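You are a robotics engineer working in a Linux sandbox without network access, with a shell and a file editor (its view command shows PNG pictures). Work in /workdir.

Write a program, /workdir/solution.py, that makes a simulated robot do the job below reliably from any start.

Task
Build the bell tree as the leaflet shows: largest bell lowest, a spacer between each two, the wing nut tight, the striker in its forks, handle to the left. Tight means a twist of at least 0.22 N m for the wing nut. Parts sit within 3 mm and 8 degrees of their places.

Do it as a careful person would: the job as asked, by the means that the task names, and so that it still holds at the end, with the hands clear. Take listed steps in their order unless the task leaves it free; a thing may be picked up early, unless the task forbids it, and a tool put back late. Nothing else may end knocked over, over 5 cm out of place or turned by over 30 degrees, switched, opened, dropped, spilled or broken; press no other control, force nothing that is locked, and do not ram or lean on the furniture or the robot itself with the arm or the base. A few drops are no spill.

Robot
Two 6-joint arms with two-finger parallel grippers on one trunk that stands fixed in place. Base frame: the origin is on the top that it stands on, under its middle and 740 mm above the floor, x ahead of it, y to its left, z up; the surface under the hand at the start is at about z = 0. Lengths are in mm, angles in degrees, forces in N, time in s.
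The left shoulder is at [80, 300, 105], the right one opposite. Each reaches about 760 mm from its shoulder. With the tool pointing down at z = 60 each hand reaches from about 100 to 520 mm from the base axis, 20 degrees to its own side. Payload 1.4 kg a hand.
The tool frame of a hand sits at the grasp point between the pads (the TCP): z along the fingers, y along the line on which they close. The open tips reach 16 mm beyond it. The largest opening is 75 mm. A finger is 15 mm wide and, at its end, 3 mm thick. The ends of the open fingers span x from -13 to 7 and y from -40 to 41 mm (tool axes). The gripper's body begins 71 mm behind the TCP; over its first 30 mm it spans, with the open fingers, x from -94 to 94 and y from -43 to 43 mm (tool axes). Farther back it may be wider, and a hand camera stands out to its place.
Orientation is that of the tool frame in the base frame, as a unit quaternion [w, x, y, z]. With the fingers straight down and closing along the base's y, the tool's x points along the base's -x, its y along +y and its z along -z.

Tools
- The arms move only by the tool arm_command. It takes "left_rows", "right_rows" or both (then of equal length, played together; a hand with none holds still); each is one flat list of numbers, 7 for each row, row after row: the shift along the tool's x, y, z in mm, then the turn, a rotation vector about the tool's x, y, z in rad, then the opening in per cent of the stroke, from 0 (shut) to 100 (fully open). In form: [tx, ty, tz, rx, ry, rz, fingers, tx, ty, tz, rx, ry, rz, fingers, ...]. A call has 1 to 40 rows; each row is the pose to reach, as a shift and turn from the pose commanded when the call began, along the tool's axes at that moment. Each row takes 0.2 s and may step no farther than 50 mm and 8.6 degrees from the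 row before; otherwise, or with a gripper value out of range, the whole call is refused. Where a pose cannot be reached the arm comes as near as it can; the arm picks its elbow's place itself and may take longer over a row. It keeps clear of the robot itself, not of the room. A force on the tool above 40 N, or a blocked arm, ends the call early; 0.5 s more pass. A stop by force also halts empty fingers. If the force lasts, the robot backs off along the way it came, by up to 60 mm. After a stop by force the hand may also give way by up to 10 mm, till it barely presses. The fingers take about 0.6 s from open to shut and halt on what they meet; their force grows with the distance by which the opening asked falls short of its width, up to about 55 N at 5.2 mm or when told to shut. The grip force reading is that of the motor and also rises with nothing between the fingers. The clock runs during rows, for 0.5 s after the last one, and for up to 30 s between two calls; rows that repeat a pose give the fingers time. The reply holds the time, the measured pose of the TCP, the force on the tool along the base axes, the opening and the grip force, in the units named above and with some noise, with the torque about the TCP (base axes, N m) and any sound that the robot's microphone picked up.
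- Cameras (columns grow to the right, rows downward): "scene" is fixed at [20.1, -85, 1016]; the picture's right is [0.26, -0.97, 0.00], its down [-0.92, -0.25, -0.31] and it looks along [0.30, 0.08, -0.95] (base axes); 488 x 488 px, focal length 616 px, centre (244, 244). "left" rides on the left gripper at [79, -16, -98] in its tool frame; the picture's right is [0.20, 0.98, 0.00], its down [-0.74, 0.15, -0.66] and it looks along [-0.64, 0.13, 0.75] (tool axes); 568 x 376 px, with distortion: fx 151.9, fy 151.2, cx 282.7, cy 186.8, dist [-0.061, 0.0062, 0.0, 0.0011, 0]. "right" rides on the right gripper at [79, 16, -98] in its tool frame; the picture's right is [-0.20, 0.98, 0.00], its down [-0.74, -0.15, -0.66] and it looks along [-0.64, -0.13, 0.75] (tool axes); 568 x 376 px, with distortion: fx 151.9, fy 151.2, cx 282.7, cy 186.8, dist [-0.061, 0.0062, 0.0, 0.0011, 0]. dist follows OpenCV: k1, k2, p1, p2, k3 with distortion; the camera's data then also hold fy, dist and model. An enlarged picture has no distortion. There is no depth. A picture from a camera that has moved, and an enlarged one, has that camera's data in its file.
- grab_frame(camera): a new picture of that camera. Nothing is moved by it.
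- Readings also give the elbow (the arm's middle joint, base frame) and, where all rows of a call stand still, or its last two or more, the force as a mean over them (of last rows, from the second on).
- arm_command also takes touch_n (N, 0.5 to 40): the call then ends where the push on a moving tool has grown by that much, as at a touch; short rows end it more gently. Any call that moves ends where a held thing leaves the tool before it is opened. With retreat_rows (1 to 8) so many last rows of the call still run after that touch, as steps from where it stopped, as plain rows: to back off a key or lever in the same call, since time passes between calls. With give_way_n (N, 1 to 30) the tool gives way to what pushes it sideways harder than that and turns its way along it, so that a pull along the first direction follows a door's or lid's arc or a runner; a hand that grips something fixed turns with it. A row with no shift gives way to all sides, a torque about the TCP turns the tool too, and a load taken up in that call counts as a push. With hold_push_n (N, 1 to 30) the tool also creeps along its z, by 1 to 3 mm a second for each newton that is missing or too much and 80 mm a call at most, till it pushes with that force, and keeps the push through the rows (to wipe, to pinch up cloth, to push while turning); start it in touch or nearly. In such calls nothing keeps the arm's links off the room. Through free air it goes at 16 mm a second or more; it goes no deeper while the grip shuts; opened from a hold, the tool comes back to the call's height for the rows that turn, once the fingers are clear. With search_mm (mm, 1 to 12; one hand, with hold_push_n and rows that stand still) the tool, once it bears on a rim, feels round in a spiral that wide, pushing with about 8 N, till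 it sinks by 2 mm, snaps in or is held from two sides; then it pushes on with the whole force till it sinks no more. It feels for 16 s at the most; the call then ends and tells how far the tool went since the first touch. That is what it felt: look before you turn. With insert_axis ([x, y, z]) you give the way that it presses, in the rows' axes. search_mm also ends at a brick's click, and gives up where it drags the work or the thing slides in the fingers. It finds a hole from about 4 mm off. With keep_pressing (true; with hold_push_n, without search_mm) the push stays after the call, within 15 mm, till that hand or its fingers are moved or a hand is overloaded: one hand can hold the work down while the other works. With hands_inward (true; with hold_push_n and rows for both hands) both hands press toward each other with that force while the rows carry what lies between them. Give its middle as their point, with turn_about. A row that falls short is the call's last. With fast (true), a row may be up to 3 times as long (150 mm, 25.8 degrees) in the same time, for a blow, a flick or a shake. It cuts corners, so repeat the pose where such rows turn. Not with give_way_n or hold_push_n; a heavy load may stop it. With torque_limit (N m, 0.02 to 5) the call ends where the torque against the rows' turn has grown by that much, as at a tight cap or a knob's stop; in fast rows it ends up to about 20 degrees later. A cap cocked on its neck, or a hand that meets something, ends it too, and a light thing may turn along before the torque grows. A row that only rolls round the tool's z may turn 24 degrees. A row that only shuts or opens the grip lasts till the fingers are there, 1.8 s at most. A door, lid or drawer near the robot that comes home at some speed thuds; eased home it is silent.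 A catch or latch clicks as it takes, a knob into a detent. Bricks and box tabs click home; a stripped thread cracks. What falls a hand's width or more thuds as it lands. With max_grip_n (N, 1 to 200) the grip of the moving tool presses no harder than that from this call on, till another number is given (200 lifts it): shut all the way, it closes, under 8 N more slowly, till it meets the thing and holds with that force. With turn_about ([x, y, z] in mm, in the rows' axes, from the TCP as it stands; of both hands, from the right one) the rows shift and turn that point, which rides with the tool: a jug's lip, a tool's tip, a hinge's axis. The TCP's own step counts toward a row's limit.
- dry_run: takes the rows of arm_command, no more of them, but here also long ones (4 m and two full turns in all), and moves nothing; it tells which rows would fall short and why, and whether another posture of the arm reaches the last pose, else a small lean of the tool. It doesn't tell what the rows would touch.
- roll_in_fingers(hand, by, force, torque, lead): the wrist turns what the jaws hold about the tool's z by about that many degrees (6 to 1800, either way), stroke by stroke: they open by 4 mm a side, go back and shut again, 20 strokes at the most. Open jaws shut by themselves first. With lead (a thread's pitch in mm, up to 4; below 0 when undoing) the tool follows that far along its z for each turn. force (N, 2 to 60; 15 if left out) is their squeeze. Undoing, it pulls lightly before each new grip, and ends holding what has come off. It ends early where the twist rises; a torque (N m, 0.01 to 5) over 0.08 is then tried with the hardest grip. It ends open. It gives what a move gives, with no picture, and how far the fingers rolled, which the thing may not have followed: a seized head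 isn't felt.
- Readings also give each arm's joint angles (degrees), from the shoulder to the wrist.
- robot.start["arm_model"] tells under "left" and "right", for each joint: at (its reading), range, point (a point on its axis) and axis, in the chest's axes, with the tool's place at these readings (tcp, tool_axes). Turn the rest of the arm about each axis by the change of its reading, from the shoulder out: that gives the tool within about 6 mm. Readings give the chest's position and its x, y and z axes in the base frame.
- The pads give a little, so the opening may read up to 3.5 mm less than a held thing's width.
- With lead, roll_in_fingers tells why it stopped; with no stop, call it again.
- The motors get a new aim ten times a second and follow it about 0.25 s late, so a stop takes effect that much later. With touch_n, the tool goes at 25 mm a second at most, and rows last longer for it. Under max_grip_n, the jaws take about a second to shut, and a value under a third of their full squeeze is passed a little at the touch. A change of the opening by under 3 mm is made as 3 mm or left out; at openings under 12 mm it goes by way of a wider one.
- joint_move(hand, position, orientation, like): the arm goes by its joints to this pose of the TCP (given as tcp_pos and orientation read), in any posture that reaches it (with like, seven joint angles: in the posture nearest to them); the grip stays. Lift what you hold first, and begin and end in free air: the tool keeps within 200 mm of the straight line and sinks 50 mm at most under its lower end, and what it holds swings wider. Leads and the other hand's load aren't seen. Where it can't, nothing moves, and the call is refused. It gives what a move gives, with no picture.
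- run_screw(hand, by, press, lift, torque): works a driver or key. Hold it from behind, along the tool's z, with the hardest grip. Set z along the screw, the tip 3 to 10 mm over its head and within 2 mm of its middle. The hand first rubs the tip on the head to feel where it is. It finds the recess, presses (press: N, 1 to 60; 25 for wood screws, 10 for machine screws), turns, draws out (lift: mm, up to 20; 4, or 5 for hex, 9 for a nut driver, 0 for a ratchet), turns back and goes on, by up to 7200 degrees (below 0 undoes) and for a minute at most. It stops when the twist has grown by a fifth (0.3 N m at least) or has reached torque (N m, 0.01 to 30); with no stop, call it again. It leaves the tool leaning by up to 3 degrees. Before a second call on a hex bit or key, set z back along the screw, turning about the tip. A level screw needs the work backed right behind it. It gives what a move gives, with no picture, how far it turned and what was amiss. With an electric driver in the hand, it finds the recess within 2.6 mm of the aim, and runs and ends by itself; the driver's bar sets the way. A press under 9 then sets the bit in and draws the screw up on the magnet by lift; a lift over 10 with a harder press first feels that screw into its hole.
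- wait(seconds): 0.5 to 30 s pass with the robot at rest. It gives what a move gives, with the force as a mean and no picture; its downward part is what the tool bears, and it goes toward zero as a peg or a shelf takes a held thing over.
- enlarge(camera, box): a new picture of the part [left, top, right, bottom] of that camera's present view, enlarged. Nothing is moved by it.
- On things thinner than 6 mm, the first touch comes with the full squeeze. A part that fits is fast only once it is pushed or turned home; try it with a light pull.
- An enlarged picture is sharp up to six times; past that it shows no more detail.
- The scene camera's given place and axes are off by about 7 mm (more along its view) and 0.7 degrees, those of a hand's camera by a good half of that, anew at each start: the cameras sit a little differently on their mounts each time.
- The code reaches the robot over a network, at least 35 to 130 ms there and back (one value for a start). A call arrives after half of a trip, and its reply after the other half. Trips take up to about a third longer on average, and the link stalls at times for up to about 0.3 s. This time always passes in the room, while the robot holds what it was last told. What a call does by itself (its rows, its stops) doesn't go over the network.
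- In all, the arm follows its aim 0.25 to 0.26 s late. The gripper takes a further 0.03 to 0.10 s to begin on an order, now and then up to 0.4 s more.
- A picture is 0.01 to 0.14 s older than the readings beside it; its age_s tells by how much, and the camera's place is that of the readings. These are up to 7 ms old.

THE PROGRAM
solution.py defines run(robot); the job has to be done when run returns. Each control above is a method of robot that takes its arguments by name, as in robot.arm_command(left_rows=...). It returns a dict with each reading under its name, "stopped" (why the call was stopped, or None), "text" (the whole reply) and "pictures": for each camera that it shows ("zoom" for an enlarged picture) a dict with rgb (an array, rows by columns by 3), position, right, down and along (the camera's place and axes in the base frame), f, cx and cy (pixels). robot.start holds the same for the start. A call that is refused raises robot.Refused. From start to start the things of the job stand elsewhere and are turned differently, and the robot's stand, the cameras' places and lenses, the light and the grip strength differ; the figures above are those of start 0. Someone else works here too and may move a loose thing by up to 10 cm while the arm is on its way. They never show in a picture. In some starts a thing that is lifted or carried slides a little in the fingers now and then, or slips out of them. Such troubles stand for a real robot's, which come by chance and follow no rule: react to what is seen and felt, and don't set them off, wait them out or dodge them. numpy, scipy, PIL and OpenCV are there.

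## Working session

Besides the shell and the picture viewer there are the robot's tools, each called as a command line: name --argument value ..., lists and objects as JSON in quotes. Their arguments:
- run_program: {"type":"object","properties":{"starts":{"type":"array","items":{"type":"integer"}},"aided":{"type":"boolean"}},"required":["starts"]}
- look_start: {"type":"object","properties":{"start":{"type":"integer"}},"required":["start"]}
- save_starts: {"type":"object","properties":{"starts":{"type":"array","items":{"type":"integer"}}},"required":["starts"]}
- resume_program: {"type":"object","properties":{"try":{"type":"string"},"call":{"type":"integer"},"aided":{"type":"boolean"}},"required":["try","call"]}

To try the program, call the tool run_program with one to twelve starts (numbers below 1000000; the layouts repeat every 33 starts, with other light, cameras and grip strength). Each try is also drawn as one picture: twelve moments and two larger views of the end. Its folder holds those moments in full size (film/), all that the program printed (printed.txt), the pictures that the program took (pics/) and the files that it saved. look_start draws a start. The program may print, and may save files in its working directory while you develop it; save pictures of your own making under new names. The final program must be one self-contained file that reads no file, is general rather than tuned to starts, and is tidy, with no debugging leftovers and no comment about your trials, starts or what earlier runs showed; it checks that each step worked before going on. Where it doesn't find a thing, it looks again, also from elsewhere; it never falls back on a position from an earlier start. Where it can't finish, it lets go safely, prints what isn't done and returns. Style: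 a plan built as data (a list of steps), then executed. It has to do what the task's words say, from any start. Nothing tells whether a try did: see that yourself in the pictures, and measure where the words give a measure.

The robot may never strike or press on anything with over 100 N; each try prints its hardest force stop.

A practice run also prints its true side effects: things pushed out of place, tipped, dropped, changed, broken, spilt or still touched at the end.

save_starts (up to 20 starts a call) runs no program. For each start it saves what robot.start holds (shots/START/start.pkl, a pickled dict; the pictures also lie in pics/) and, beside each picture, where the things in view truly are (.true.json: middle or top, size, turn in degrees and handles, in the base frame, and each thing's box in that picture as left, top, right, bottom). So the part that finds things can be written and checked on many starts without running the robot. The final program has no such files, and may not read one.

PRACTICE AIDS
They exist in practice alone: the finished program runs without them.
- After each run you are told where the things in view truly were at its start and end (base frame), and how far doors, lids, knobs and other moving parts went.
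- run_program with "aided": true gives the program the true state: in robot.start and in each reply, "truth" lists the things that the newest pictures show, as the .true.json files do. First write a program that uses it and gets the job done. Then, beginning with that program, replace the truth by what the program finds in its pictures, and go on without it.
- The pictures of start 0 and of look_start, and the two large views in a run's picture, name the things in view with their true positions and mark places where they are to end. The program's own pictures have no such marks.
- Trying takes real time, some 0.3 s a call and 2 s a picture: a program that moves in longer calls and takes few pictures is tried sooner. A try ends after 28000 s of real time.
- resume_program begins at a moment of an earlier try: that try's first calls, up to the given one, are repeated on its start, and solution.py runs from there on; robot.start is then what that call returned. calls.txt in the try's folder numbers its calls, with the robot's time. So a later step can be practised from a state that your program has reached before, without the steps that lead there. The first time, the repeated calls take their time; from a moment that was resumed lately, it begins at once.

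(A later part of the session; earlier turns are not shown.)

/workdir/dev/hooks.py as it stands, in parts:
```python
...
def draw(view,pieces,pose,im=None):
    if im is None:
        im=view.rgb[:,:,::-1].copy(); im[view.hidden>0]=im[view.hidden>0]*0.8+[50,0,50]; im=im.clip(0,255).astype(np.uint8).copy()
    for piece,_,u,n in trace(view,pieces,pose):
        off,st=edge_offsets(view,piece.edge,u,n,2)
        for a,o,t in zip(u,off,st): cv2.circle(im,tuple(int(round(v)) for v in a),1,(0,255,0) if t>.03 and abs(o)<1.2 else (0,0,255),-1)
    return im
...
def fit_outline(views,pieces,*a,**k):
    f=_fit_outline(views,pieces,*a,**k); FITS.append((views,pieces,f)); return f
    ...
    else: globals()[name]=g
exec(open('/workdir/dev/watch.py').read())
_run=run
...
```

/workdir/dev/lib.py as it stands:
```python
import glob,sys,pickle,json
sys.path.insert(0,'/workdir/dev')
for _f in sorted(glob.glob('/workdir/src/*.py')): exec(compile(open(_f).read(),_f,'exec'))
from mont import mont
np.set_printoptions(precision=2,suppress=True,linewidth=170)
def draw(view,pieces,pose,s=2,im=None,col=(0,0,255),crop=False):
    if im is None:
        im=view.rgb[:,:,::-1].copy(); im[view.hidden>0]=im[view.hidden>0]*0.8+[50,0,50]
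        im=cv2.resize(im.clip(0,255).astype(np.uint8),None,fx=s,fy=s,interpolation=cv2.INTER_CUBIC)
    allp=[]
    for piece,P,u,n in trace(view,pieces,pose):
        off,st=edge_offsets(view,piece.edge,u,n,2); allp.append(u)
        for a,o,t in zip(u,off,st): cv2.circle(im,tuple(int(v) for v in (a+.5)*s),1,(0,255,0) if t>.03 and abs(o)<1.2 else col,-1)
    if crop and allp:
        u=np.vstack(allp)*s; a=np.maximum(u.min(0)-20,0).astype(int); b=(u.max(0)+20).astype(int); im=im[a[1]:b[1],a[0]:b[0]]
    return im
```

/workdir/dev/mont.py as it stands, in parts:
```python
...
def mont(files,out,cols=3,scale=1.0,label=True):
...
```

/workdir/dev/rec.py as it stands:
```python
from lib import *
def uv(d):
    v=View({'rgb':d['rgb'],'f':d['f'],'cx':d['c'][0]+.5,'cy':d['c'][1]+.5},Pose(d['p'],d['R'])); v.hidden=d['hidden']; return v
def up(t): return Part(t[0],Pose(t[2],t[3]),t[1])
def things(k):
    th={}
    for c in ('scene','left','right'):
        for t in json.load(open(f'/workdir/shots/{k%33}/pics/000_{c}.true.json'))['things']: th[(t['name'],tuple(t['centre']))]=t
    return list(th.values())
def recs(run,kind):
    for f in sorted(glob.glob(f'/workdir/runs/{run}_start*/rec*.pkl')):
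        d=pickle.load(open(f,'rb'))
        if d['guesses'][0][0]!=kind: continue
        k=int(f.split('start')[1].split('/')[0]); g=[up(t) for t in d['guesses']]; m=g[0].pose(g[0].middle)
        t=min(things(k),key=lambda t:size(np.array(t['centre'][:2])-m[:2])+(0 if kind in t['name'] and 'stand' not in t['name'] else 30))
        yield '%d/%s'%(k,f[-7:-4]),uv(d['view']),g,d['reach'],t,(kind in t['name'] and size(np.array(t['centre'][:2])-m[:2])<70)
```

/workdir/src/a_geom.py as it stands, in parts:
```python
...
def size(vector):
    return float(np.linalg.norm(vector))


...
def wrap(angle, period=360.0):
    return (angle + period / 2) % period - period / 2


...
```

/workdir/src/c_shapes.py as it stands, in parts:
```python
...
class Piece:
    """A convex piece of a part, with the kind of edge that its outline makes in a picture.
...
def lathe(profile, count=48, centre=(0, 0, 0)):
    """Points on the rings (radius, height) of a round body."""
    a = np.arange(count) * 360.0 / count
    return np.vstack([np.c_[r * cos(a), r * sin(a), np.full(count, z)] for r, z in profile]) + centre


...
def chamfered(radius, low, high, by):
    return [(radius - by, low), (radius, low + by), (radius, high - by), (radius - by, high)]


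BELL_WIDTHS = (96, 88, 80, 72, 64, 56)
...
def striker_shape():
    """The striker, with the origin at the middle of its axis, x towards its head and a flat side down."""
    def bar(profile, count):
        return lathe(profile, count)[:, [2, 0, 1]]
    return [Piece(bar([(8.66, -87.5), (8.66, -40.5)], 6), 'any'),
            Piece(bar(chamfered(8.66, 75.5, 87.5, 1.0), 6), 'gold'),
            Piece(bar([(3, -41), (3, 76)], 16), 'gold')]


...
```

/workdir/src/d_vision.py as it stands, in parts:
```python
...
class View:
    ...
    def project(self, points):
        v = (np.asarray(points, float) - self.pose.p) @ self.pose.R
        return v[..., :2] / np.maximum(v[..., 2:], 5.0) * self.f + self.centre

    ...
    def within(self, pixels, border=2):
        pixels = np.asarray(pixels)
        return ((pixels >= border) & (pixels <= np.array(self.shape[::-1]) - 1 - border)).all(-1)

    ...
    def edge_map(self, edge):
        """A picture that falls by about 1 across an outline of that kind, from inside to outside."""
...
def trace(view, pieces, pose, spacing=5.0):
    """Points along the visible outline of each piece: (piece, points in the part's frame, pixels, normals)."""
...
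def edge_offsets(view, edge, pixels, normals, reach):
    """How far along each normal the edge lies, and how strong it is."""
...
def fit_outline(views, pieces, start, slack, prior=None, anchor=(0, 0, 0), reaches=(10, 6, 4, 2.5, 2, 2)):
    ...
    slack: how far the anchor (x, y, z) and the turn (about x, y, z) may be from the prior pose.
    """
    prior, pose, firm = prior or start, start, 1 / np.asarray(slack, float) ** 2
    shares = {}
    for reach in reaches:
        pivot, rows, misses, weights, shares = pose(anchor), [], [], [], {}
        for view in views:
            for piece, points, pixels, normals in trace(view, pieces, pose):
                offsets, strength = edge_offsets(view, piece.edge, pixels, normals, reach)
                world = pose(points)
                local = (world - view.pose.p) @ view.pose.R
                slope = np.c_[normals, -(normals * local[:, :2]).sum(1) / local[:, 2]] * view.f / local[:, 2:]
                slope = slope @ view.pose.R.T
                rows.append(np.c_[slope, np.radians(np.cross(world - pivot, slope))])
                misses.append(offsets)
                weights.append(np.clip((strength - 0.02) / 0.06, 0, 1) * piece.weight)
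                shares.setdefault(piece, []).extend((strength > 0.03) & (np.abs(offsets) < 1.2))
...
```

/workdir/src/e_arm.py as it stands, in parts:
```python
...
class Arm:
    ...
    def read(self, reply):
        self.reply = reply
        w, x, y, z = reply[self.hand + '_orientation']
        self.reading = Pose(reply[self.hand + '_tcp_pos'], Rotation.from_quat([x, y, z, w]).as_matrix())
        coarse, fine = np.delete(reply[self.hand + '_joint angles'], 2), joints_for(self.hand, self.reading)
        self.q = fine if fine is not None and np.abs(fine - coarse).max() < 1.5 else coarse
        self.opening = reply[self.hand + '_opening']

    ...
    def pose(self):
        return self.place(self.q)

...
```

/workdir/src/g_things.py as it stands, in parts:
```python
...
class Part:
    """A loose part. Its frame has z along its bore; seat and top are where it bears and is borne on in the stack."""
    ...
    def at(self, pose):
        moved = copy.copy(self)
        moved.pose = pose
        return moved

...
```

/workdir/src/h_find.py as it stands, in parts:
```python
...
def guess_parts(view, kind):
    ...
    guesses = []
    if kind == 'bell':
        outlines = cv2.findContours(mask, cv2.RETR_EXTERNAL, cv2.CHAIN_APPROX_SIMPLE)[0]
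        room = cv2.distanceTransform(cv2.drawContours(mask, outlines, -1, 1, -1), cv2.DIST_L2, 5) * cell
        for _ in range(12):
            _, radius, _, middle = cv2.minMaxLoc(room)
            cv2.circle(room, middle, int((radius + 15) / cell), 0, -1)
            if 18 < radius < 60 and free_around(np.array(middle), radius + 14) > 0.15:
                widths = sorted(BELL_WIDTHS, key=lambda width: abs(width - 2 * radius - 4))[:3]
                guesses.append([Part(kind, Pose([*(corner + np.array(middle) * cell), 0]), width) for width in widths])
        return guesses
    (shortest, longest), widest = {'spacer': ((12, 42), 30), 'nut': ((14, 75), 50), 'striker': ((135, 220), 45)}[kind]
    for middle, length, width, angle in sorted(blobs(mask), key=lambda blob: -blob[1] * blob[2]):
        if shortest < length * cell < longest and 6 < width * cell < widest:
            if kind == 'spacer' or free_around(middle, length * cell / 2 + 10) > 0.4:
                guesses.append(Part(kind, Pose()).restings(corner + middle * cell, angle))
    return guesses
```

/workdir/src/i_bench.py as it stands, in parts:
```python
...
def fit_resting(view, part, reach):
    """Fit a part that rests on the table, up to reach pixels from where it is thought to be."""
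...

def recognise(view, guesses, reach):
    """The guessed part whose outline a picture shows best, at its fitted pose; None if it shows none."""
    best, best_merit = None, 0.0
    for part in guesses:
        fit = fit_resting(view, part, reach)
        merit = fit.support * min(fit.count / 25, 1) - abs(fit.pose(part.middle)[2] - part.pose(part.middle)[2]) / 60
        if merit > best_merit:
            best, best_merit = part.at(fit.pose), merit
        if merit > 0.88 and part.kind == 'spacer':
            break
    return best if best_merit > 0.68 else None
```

View /tmp/m.png

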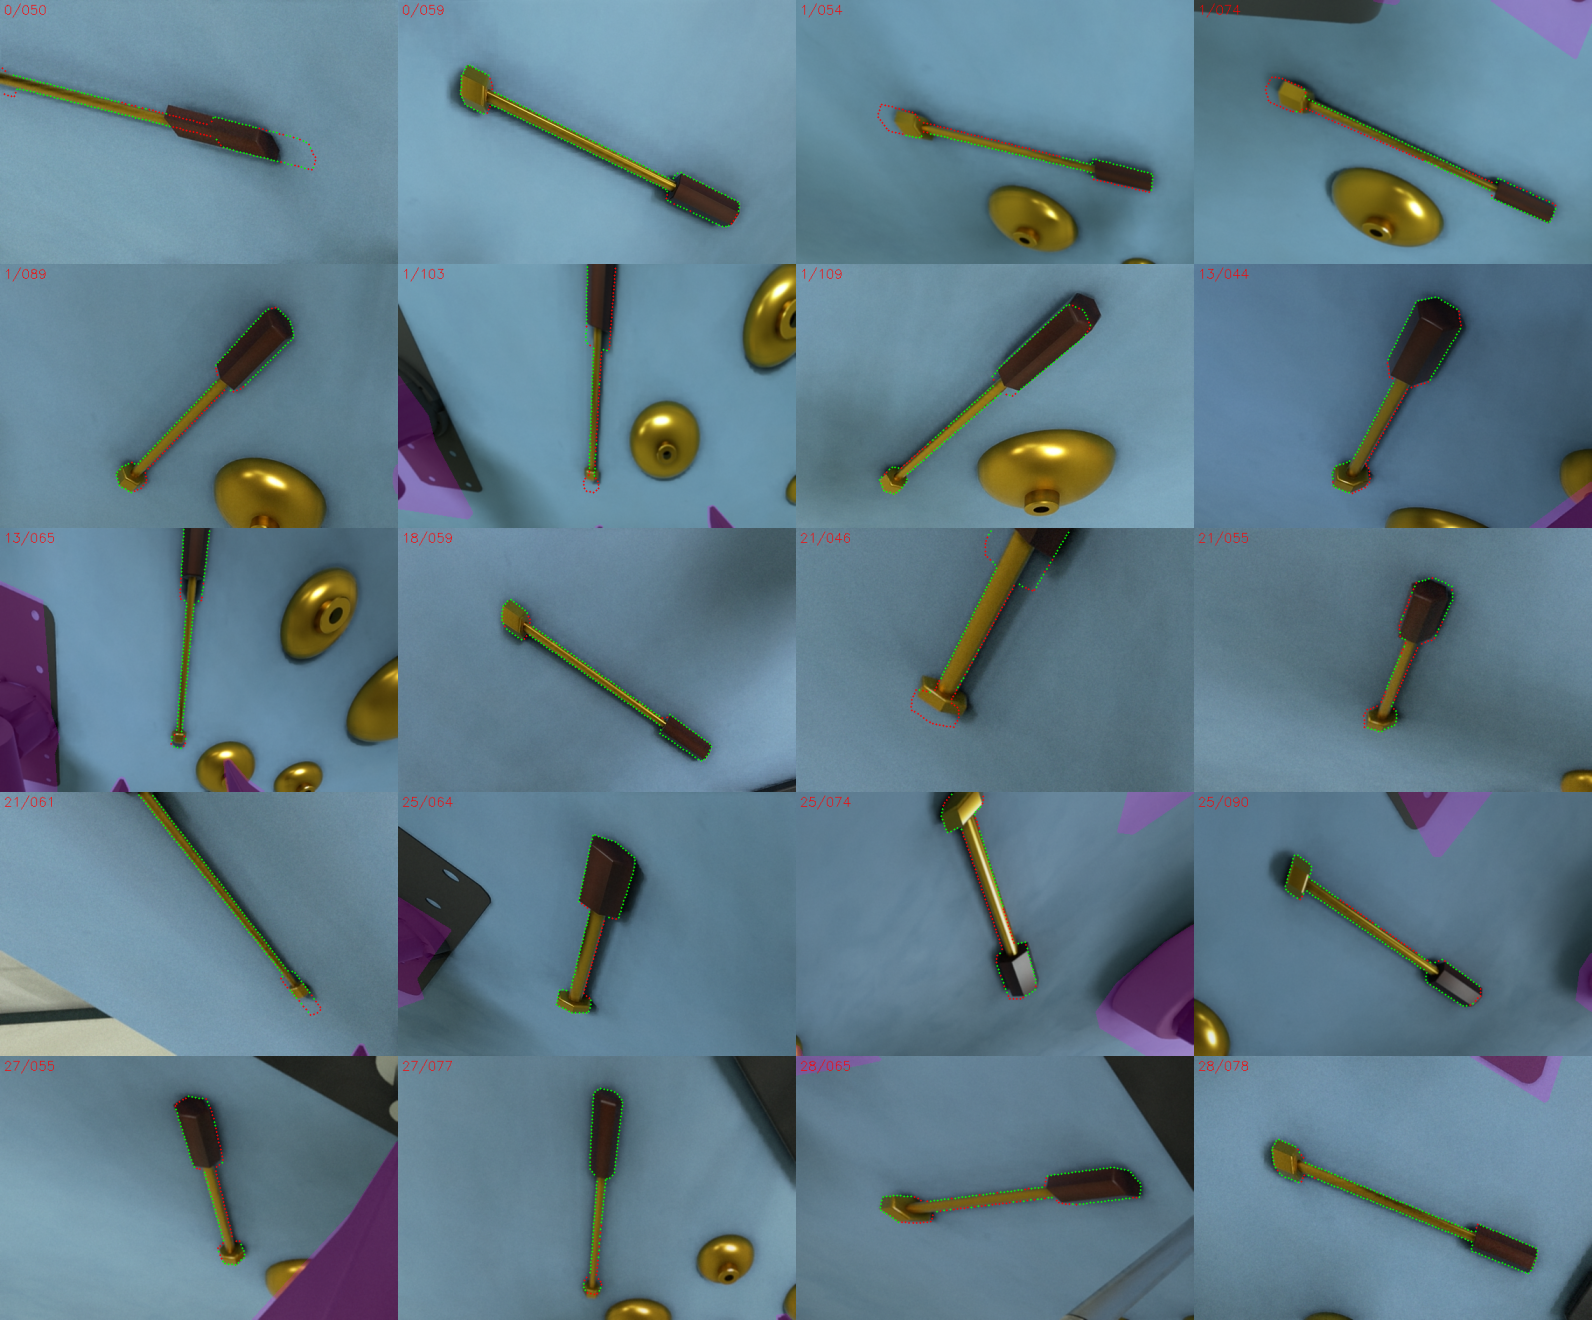

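```bash
cd /workdir; cat > /tmp/t.py <<'E'
import sys; sys.path.insert(0,'/workdir/dev')
from rec import *
def shape(P):
    rs,rh,lh,rk,lk,ch,ck=P
    def bar(profile, count): return lathe(profile, count)[:, [2, 0, 1]]
    return [Piece(bar(chamfered(rh,-87.5,-87.5+lh,ch), 6), 'any'),Piece(bar(chamfered(rk, 87.5-lk, 87.5, ck), 6), 'gold'),Piece(bar([(rs, -88+lh), (rs, 88-lk)], 16), 'gold')]
good='0/059 1/089 13/044 18/059 21/055 25/064 25/090 27/055 27/077 28/065 28/078 3/053 31/083 4/078 4/049 4/066'.split()
D=[]
for tag,v,g,reach,t,real in recs('022','striker'):
    if tag in good: D.append((tag,v,fit_resting(v,g[1],reach).pose))
def cost(P,show=False):
    S=shape(P); c=0; ims=[]
    for i,(tag,v,p) in enumerate(D):
        f=fit_outline([v],S,p,(8,8,8,.7,.7,5),reaches=(5,3,2,2)); o=[]
        for piece,_,u,n in trace(v,S,f.pose,2.):
            off,st=edge_offsets(v,piece.edge,u,n,3); o.append(np.where(st>.03,np.minimum(off**2,2.25),2.25))
        c+=np.concatenate(o).mean()
        if show: print(tag,'%.2f z %.1f'%(f.support,f.pose.p[2]),end='; '); ims.append(draw(v,S,f.pose,1))
    if show: mont(ims[:12],'/tmp/m.png',4,.7)
    return c/len(D)
P=np.array([2.6,8.66,47,8.66,12,.5,1.]); c=cost(P); print(c)
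for step in (1,.5,.25):
    for j,s in enumerate([.3,.6,2,.6,1.5,.6,.6]):
        for d in (1,-1):
            while True:
                Q=P.copy(); Q[j]+=d*s*step
                if Q[j]<0: break
                k=cost(Q)
                if k<c-1e-3: P,c=Q,k
                else: break
    print(P,c)
cost(P,True)
E
time python3 /tmp/t.py
```

```text
0.37004046155331277
[ 2.6   8.66 47.    8.06 12.    1.1   1.  ] 0.23700689881725423
[ 2.6   8.36 47.    8.06 12.    1.4   1.3 ] 0.22691146569064696
[ 2.6   8.36 47.5   8.21 11.62  1.55  1.3 ] 0.20746596762422215
0/059 0.96 z 8.0; 1/089 0.97 z 12.3; 13/044 0.99 z 7.7; 18/059 0.99 z 6.1; 21/055 0.82 z 7.8; 25/064 0.98 z 6.2; 25/090 0.98 z 9.0; 27/055 0.95 z 7.8; 27/077 1.00 z 11.2; 28/065 0.96 z 8.1; 28/078 0.99 z 1.6; 3/053 0.94 z 6.7; 31/083 0.91 z 4.3; 4/049 1.00 z 8.7; 4/066 0.99 z 9.1; 4/078 0.95 z 3.8; 
real	0m13.657s
user	0m13.615s
sys	0m0.252s
```

```bash
cd /workdir; python3 - <<'E'
def sub(f,a,b):
    s=open(f).read(); assert s.count(a)==1,(f,a,s.count(a)); open(f,'w').write(s.replace(a,b))
sub('src/c_shapes.py',"bar([(8.66, -87.5), (8.66, -40.5)], 6)","bar(chamfered(8.4, -87.5, -40, 1.5), 6)")
sub('src/c_shapes.py',"chamfered(8.66, 75.5, 87.5, 1.0)","chamfered(8.25, 75.8, 87.5, 1.3)")
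sub('src/c_shapes.py',"[(3, -41), (3, 76)]","[(2.55, -41), (2.55, 76)]")
E
cat > /tmp/t.py <<'E'
import sys; sys.path.insert(0,'/workdir/dev')
from rec import *
ims=[]; n=0
for tag,v,g,reach,t,real in recs('022','bell'):
    fits=[fit_resting(v,p,reach) for p in g]
    mer=[f.support*min(f.count/25,1)-abs(f.pose.p[2])/60 for f in fits]; i=int(np.argmax(mer)); n+=1
    ok=real and g[i].width==t['size'][0]; inside=v.within(v.project(fits[i].pose(g[i].points))).mean()
    if ok and mer[i]>.8 and sorted(mer)[-2]<mer[i]-.12: continue
    if not real and mer[i]<.55: continue
    print(tag,'OK ' if ok else 'BAD',t['size'][0] if real else '-',' '.join('%d:%.2f/%.0f'%(p.width,f.support,f.pose.p[2]) for p,f in zip(g,fits)),'in %.2f'%inside,'d %.0f h %.0f'%(size(v.pose.p-t['centre']),v.pose.p[2]))
    if not ok or mer[i]<.68: im=draw(v,g[i].shape,fits[i].pose,1); cv2.putText(im,tag,(5,20),0,.6,(0,0,255)); ims.append(im)
print(n); mont(ims[:12],'/tmp/m.png',4,.6)
E
python3 /tmp/t.py
```

```text
1/051 BAD 96.0 88:0.89/6 80:0.39/1 96:0.92/-10 in 1.00 d 323 h 193
1/052 OK  80.0 72:0.88/8 64:0.31/-0 80:0.97/-12 in 1.00 d 287 h 193
1/053 OK  64.0 56:0.58/3 64:0.95/-12 72:0.14/-0 in 1.00 d 452 h 193
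1/065 BAD 88.0 56:0.27/0 64:0.24/1 72:0.35/0 in 1.00 d 333 h 231
13/041 BAD 96.0 80:0.31/2 72:0.23/3 88:0.92/11 in 1.00 d 437 h 197
13/043 BAD 80.0 56:0.33/-1 64:0.42/1 72:0.82/10 in 1.00 d 474 h 197
18/056 BAD 80.0 64:0.34/-1 72:0.63/10 56:0.35/1 in 1.00 d 394 h 247
18/057 BAD 96.0 56:0.24/1 64:0.32/-1 72:0.39/2 in 1.00 d 444 h 247
18/058 BAD 96.0 56:0.28/-1 64:0.28/1 72:0.39/0 in 1.00 d 444 h 247
21/043 BAD 96.0 64:0.27/3 72:0.41/3 56:0.27/-0 in 1.00 d 376 h 245
27/053 BAD 88.0 72:0.22/0 80:0.74/12 64:0.24/-2 in 0.84 d 411 h 232
28/064 BAD 80.0 56:0.27/-1 64:0.27/0 72:0.18/0 in 1.00 d 527 h 247
28/076 OK  96.0 88:0.90/13 80:0.38/1 96:0.92/-9 in 1.00 d 387 h 260
4/044 BAD 96.0 80:0.34/5 72:0.24/-1 88:0.80/16 in 1.00 d 328 h 216
4/047 BAD 88.0 64:0.18/1 56:0.15/-1 72:0.23/3 in 0.85 d 420 h 216
4/059 BAD 96.0 56:0.20/2 64:0.29/1 72:0.40/2 in 1.00 d 552 h 232
85
```

View /tmp/m.png

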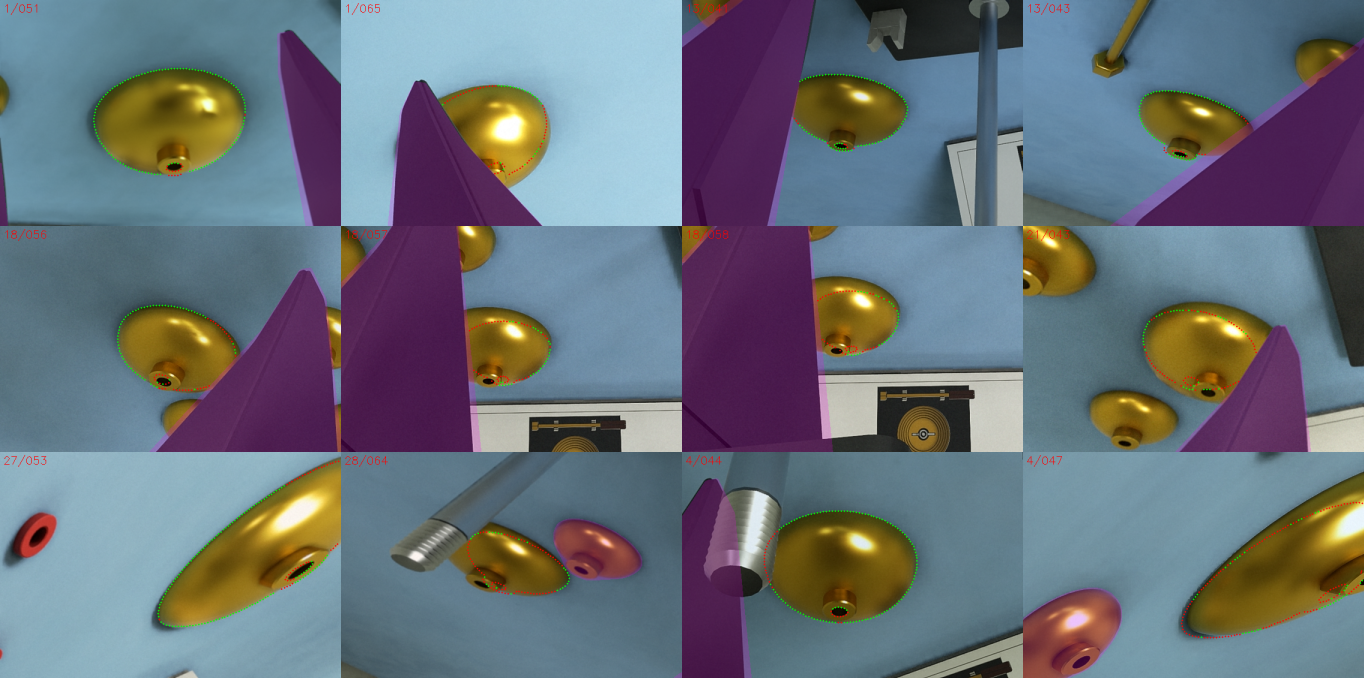

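```bash
cd /workdir; python3 - <<'E'
def sub(f,a,b):
    s=open(f).read(); assert s.count(a)==1,(f,a,s.count(a)); open(f,'w').write(s.replace(a,b))
sub('src/h_find.py',"abs(width - 2 * radius - 4))[:3]","abs(width - 2 * radius - 4))")
s=open('src/i_bench.py').read()
s=s[:s.index('def recognise')]+'''def recognise(view, guesses, reach):
    """The guessed part whose outline a picture shows best, at its fitted pose; None if it shows none."""
    best, best_merit = None, 0.0
    for part in guesses:
        fit = fit_resting(view, part, reach)
        whole = view.within(view.project(fit.pose(part.points))).mean()
        pieces = sum(fit.shares.values()) / max(len(fit.shares) if part.kind == 'bell' else len(part.shape), 1)
        lifted = abs(fit.pose(part.middle)[2] - part.pose(part.middle)[2])
        merit = (fit.support + pieces) / 2 * min(fit.count / 25, 1) * whole - lifted / 80
        if merit > best_merit:
            best, best_merit = part.at(fit.pose), merit
        if merit > 0.9:
            break
    return best if best_merit > 0.68 else None
'''
open('src/i_bench.py','w').write(s)
E
cat > /tmp/t.py <<'E'
import sys; sys.path.insert(0,'/workdir/dev')
from rec import *
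import time
ims=[]
src=open('/workdir/src/i_bench.py').read(); exec(src[src.index('def recognise'):].replace('return best if best_merit > 0.68 else None','return best,best_merit'))
for kind in sys.argv[1:]:
  good=[];bad=[]; t0=time.time()
  for tag,v,g,reach,t,real in recs('022',kind):
    if kind=='bell': g=g+[Part('bell',g[0].pose,w) for w in BELL_WIDTHS if w not in [x.width for x in g]]
    p,m=recognise(v,g,reach)
    ok=p is not None and real and size(p.pose(p.middle)-t['centre'])<22 and (kind!='bell' or p.width==t['size'][0]) and (kind!='striker' or abs(wrap(p.pose.yaw-t['yaw']))<5) and (kind!='nut' or (abs(p.pose.tilt-t['tilt'])<10 and abs(wrap(p.pose.yaw-t['yaw'],180))<6))
    (good if ok else bad).append((round(m,2),tag))
    if p is not None and ((not ok and m>.6) or (ok and m<.7) or (kind=='nut' and real and not ok)): im=draw(v,p.shape,p.pose,1); cv2.putText(im,tag+' %.2f %s'%(m,ok),(5,20),0,.6,(0,0,255)); ims.append(im)
  print(kind,len(good),'good lowest',sorted(good)[:6],'\n  ',len(bad),'bad highest',sorted(bad)[::-1][:5],'%.1f s each'%((time.time()-t0)/(len(good)+len(bad))))
mont(ims[:16],'/tmp/m.png',4,.6)
E
python3 /tmp/t.py bell spacer striker nut 2>&1 | sed 's/np.float64//g'
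```

```text
bell 82 good lowest [((0.7), '1/051'), ((0.75), '28/076'), ((0.76), '27/068'), ((0.77), '27/053'), ((0.78), '25/048'), ((0.78), '30/057')] 
   3 bad highest [((0.57), '1/065'), ((0.25), '28/064'), ((0.23), '4/047')] 0.1 s each
spacer 55 good lowest [((0.3), '13/048'), ((0.44), '0/060'), ((0.57), '31/052'), ((0.7), '0/054'), ((0.83), '4/050'), ((0.93), '1/055')] 
   7 bad highest [((0.99), '25/053'), ((0.98), '4/060'), ((0.98), '3/057'), ((0.98), '3/056'), ((0.97), '28/068')] 0.0 s each
striker 26 good lowest [((0.38), '21/046'), ((0.62), '1/074'), ((0.63), '1/103'), ((0.7), '13/065'), ((0.73), '1/054'), ((0.74), '4/078')] 
   12 bad highest [((0.5), '31/067'), ((0.4), '30/060'), ((0.35), '1/085'), ((0.33), '25/084'), ((0.29), '21/061')] 0.1 s each
nut 13 good lowest [((0.53), '3/059'), ((0.66), '21/050'), ((0.75), '4/061'), ((0.76), '0/055'), ((0.77), '30/062'), ((0.78), '3/072')] 
   18 bad highest [((0.7), '21/052'), ((0.67), '30/061'), ((0.49), '27/059'), ((0.48), '3/067'), ((0.48), '27/060')] 0.5 s each
```

View /tmp/m.png

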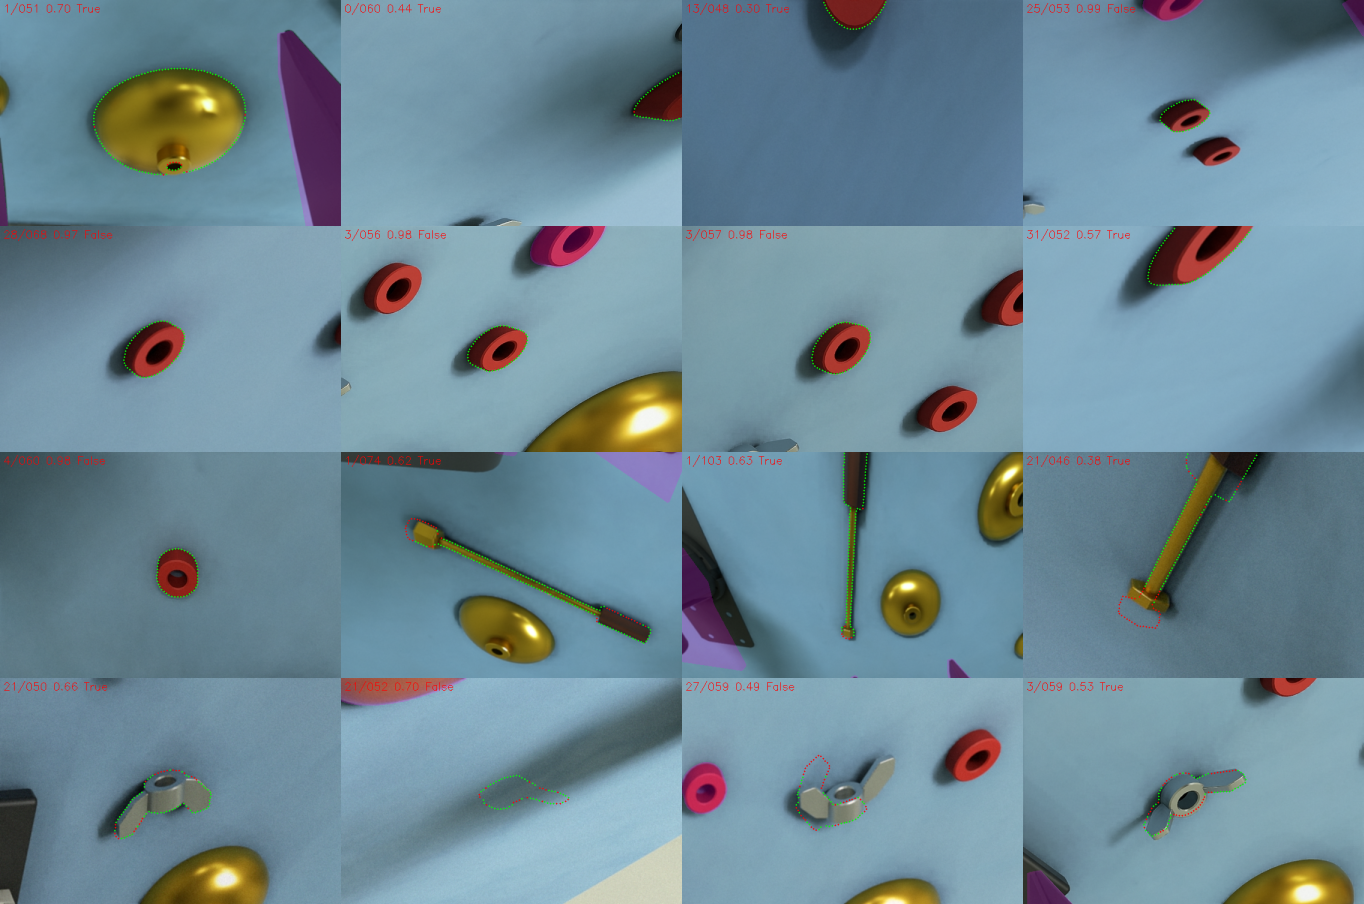

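```bash
cd /workdir; cat > /tmp/t.py <<'E'
import sys; sys.path.insert(0,'/workdir/dev')
from rec import *
ims=[]
for tag,v,g,reach,t,real in recs('022','nut'):
    im=v.edge_map('any'); nz=np.median(np.linalg.norm(im[:,1:]-im[:,:-1],axis=2))
    if not real:
        if tag in('21/052','30/061'): print(tag,'noise %.3f'%nz)
        continue
    p=min(g,key=lambda p:abs(p.pose.tilt-t['tilt'])+abs(wrap(p.pose.yaw-t['yaw'],180 if t['tilt']<5 else 360)))
    f=max((fit_resting(v,q,reach) for q in g),key=lambda f:f.support)
    st=np.concatenate([edge_offsets(v,'any',u,n,2)[1] for _,_,u,n in trace(v,p.shape,f.pose)])
    print(tag,'noise %.3f'%nz,'strength',np.percentile(st,[10,30,50]).round(3),'%.2f'%f.support,(f.pose(p.middle)-t['centre']).round(1),'guess',(p.pose(p.middle)-t['centre']).round())
    im=draw(v,p.shape,f.pose,3,crop=True); im=cv2.resize(im,None,fx=380/max(im.shape[:2]),fy=380/max(im.shape[:2]),interpolation=cv2.INTER_AREA); cv2.putText(im,tag,(5,20),0,.6,(0,0,255)); ims.append(im)
mont(ims[:16],'/tmp/m.png',4,1)
E
python3 /tmp/t.py
```

```text
0/055 noise 0.020 strength [0.23 0.35 0.62] 0.79 [ 3.1 -1.9 -2.9] guess [ 5. -8. -0.]
1/069 noise 0.015 strength [0.16 0.27 0.32] 0.81 [ 0.7 -3.2 -0.3] guess [-2. -7. -0.]
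13/049 noise 0.012 strength [0.21 0.3  0.36] 0.89 [-0.5  1.6  0.5] guess [ 4.  4. -0.]
18/065 noise 0.022 strength [0.21 0.26 0.36] 0.91 [-1.9 -4.4  0.5] guess [ 0.  5. -0.]
21/050 noise 0.026 strength [0.1  0.17 0.21] 0.70 [ 3.2 -2.8  3.2] guess [ 6. -2. -0.]
21/052 noise 0.022
25/057 noise 0.010 strength [0.12 0.16 0.21] 0.89 [-5.7  1.7  0.2] guess [-9. -0. -0.]
27/059 noise 0.014 strength [0.   0.02 0.07] 0.49 [ 3.5 -8.2 -1.3] guess [ 4. -1. -0.]
27/065 noise 0.015 strength [0.13 0.18 0.23] 0.86 [7.1 1.6 0.6] guess [ 5. -1. -0.]
28/072 noise 0.013 strength [0.13 0.2  0.24] 0.80 [-0.8 -2.6 -0.4] guess [-2. -4. -0.]
3/059 noise 0.010 strength [0.   0.08 0.22] 0.54 [-1.9 -1.4  0.3] guess [ 1. -1. -0.]
3/065 noise 0.010 strength [0.01 0.01 0.04] 0.45 [-0.4 -0.9 -5.7] guess [ 3.  2. -0.]
3/068 noise 0.010 strength [0.01 0.01 0.03] 0.33 [-51.6  -7.5  -2.7] guess [-45.  -8.  -0.]
3/072 noise 0.011 strength [0.2  0.24 0.37] 0.79 [ 0.  -0.   0.1] guess [-0.  6. -0.]
30/052 noise 0.009 strength [0.   0.01 0.02] 0.34 [  7.9 -11.5  -3.7] guess [14. -3. -0.]
30/061 noise 0.014
30/062 noise 0.015 strength [0.15 0.34 0.56] 0.78 [-13.2 -11.8  -0.7] guess [-16. -10.  -0.]
31/053 noise 0.007 strength [0.08 0.17 0.25] 0.79 [ 2.9 -1.2 -1.5] guess [ 5. -2. -0.]
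4/061 noise 0.012 strength [0.04 0.2  0.32] 0.78 [ 2.6  2.4 -3.2] guess [ 1. -2. -0.]
```

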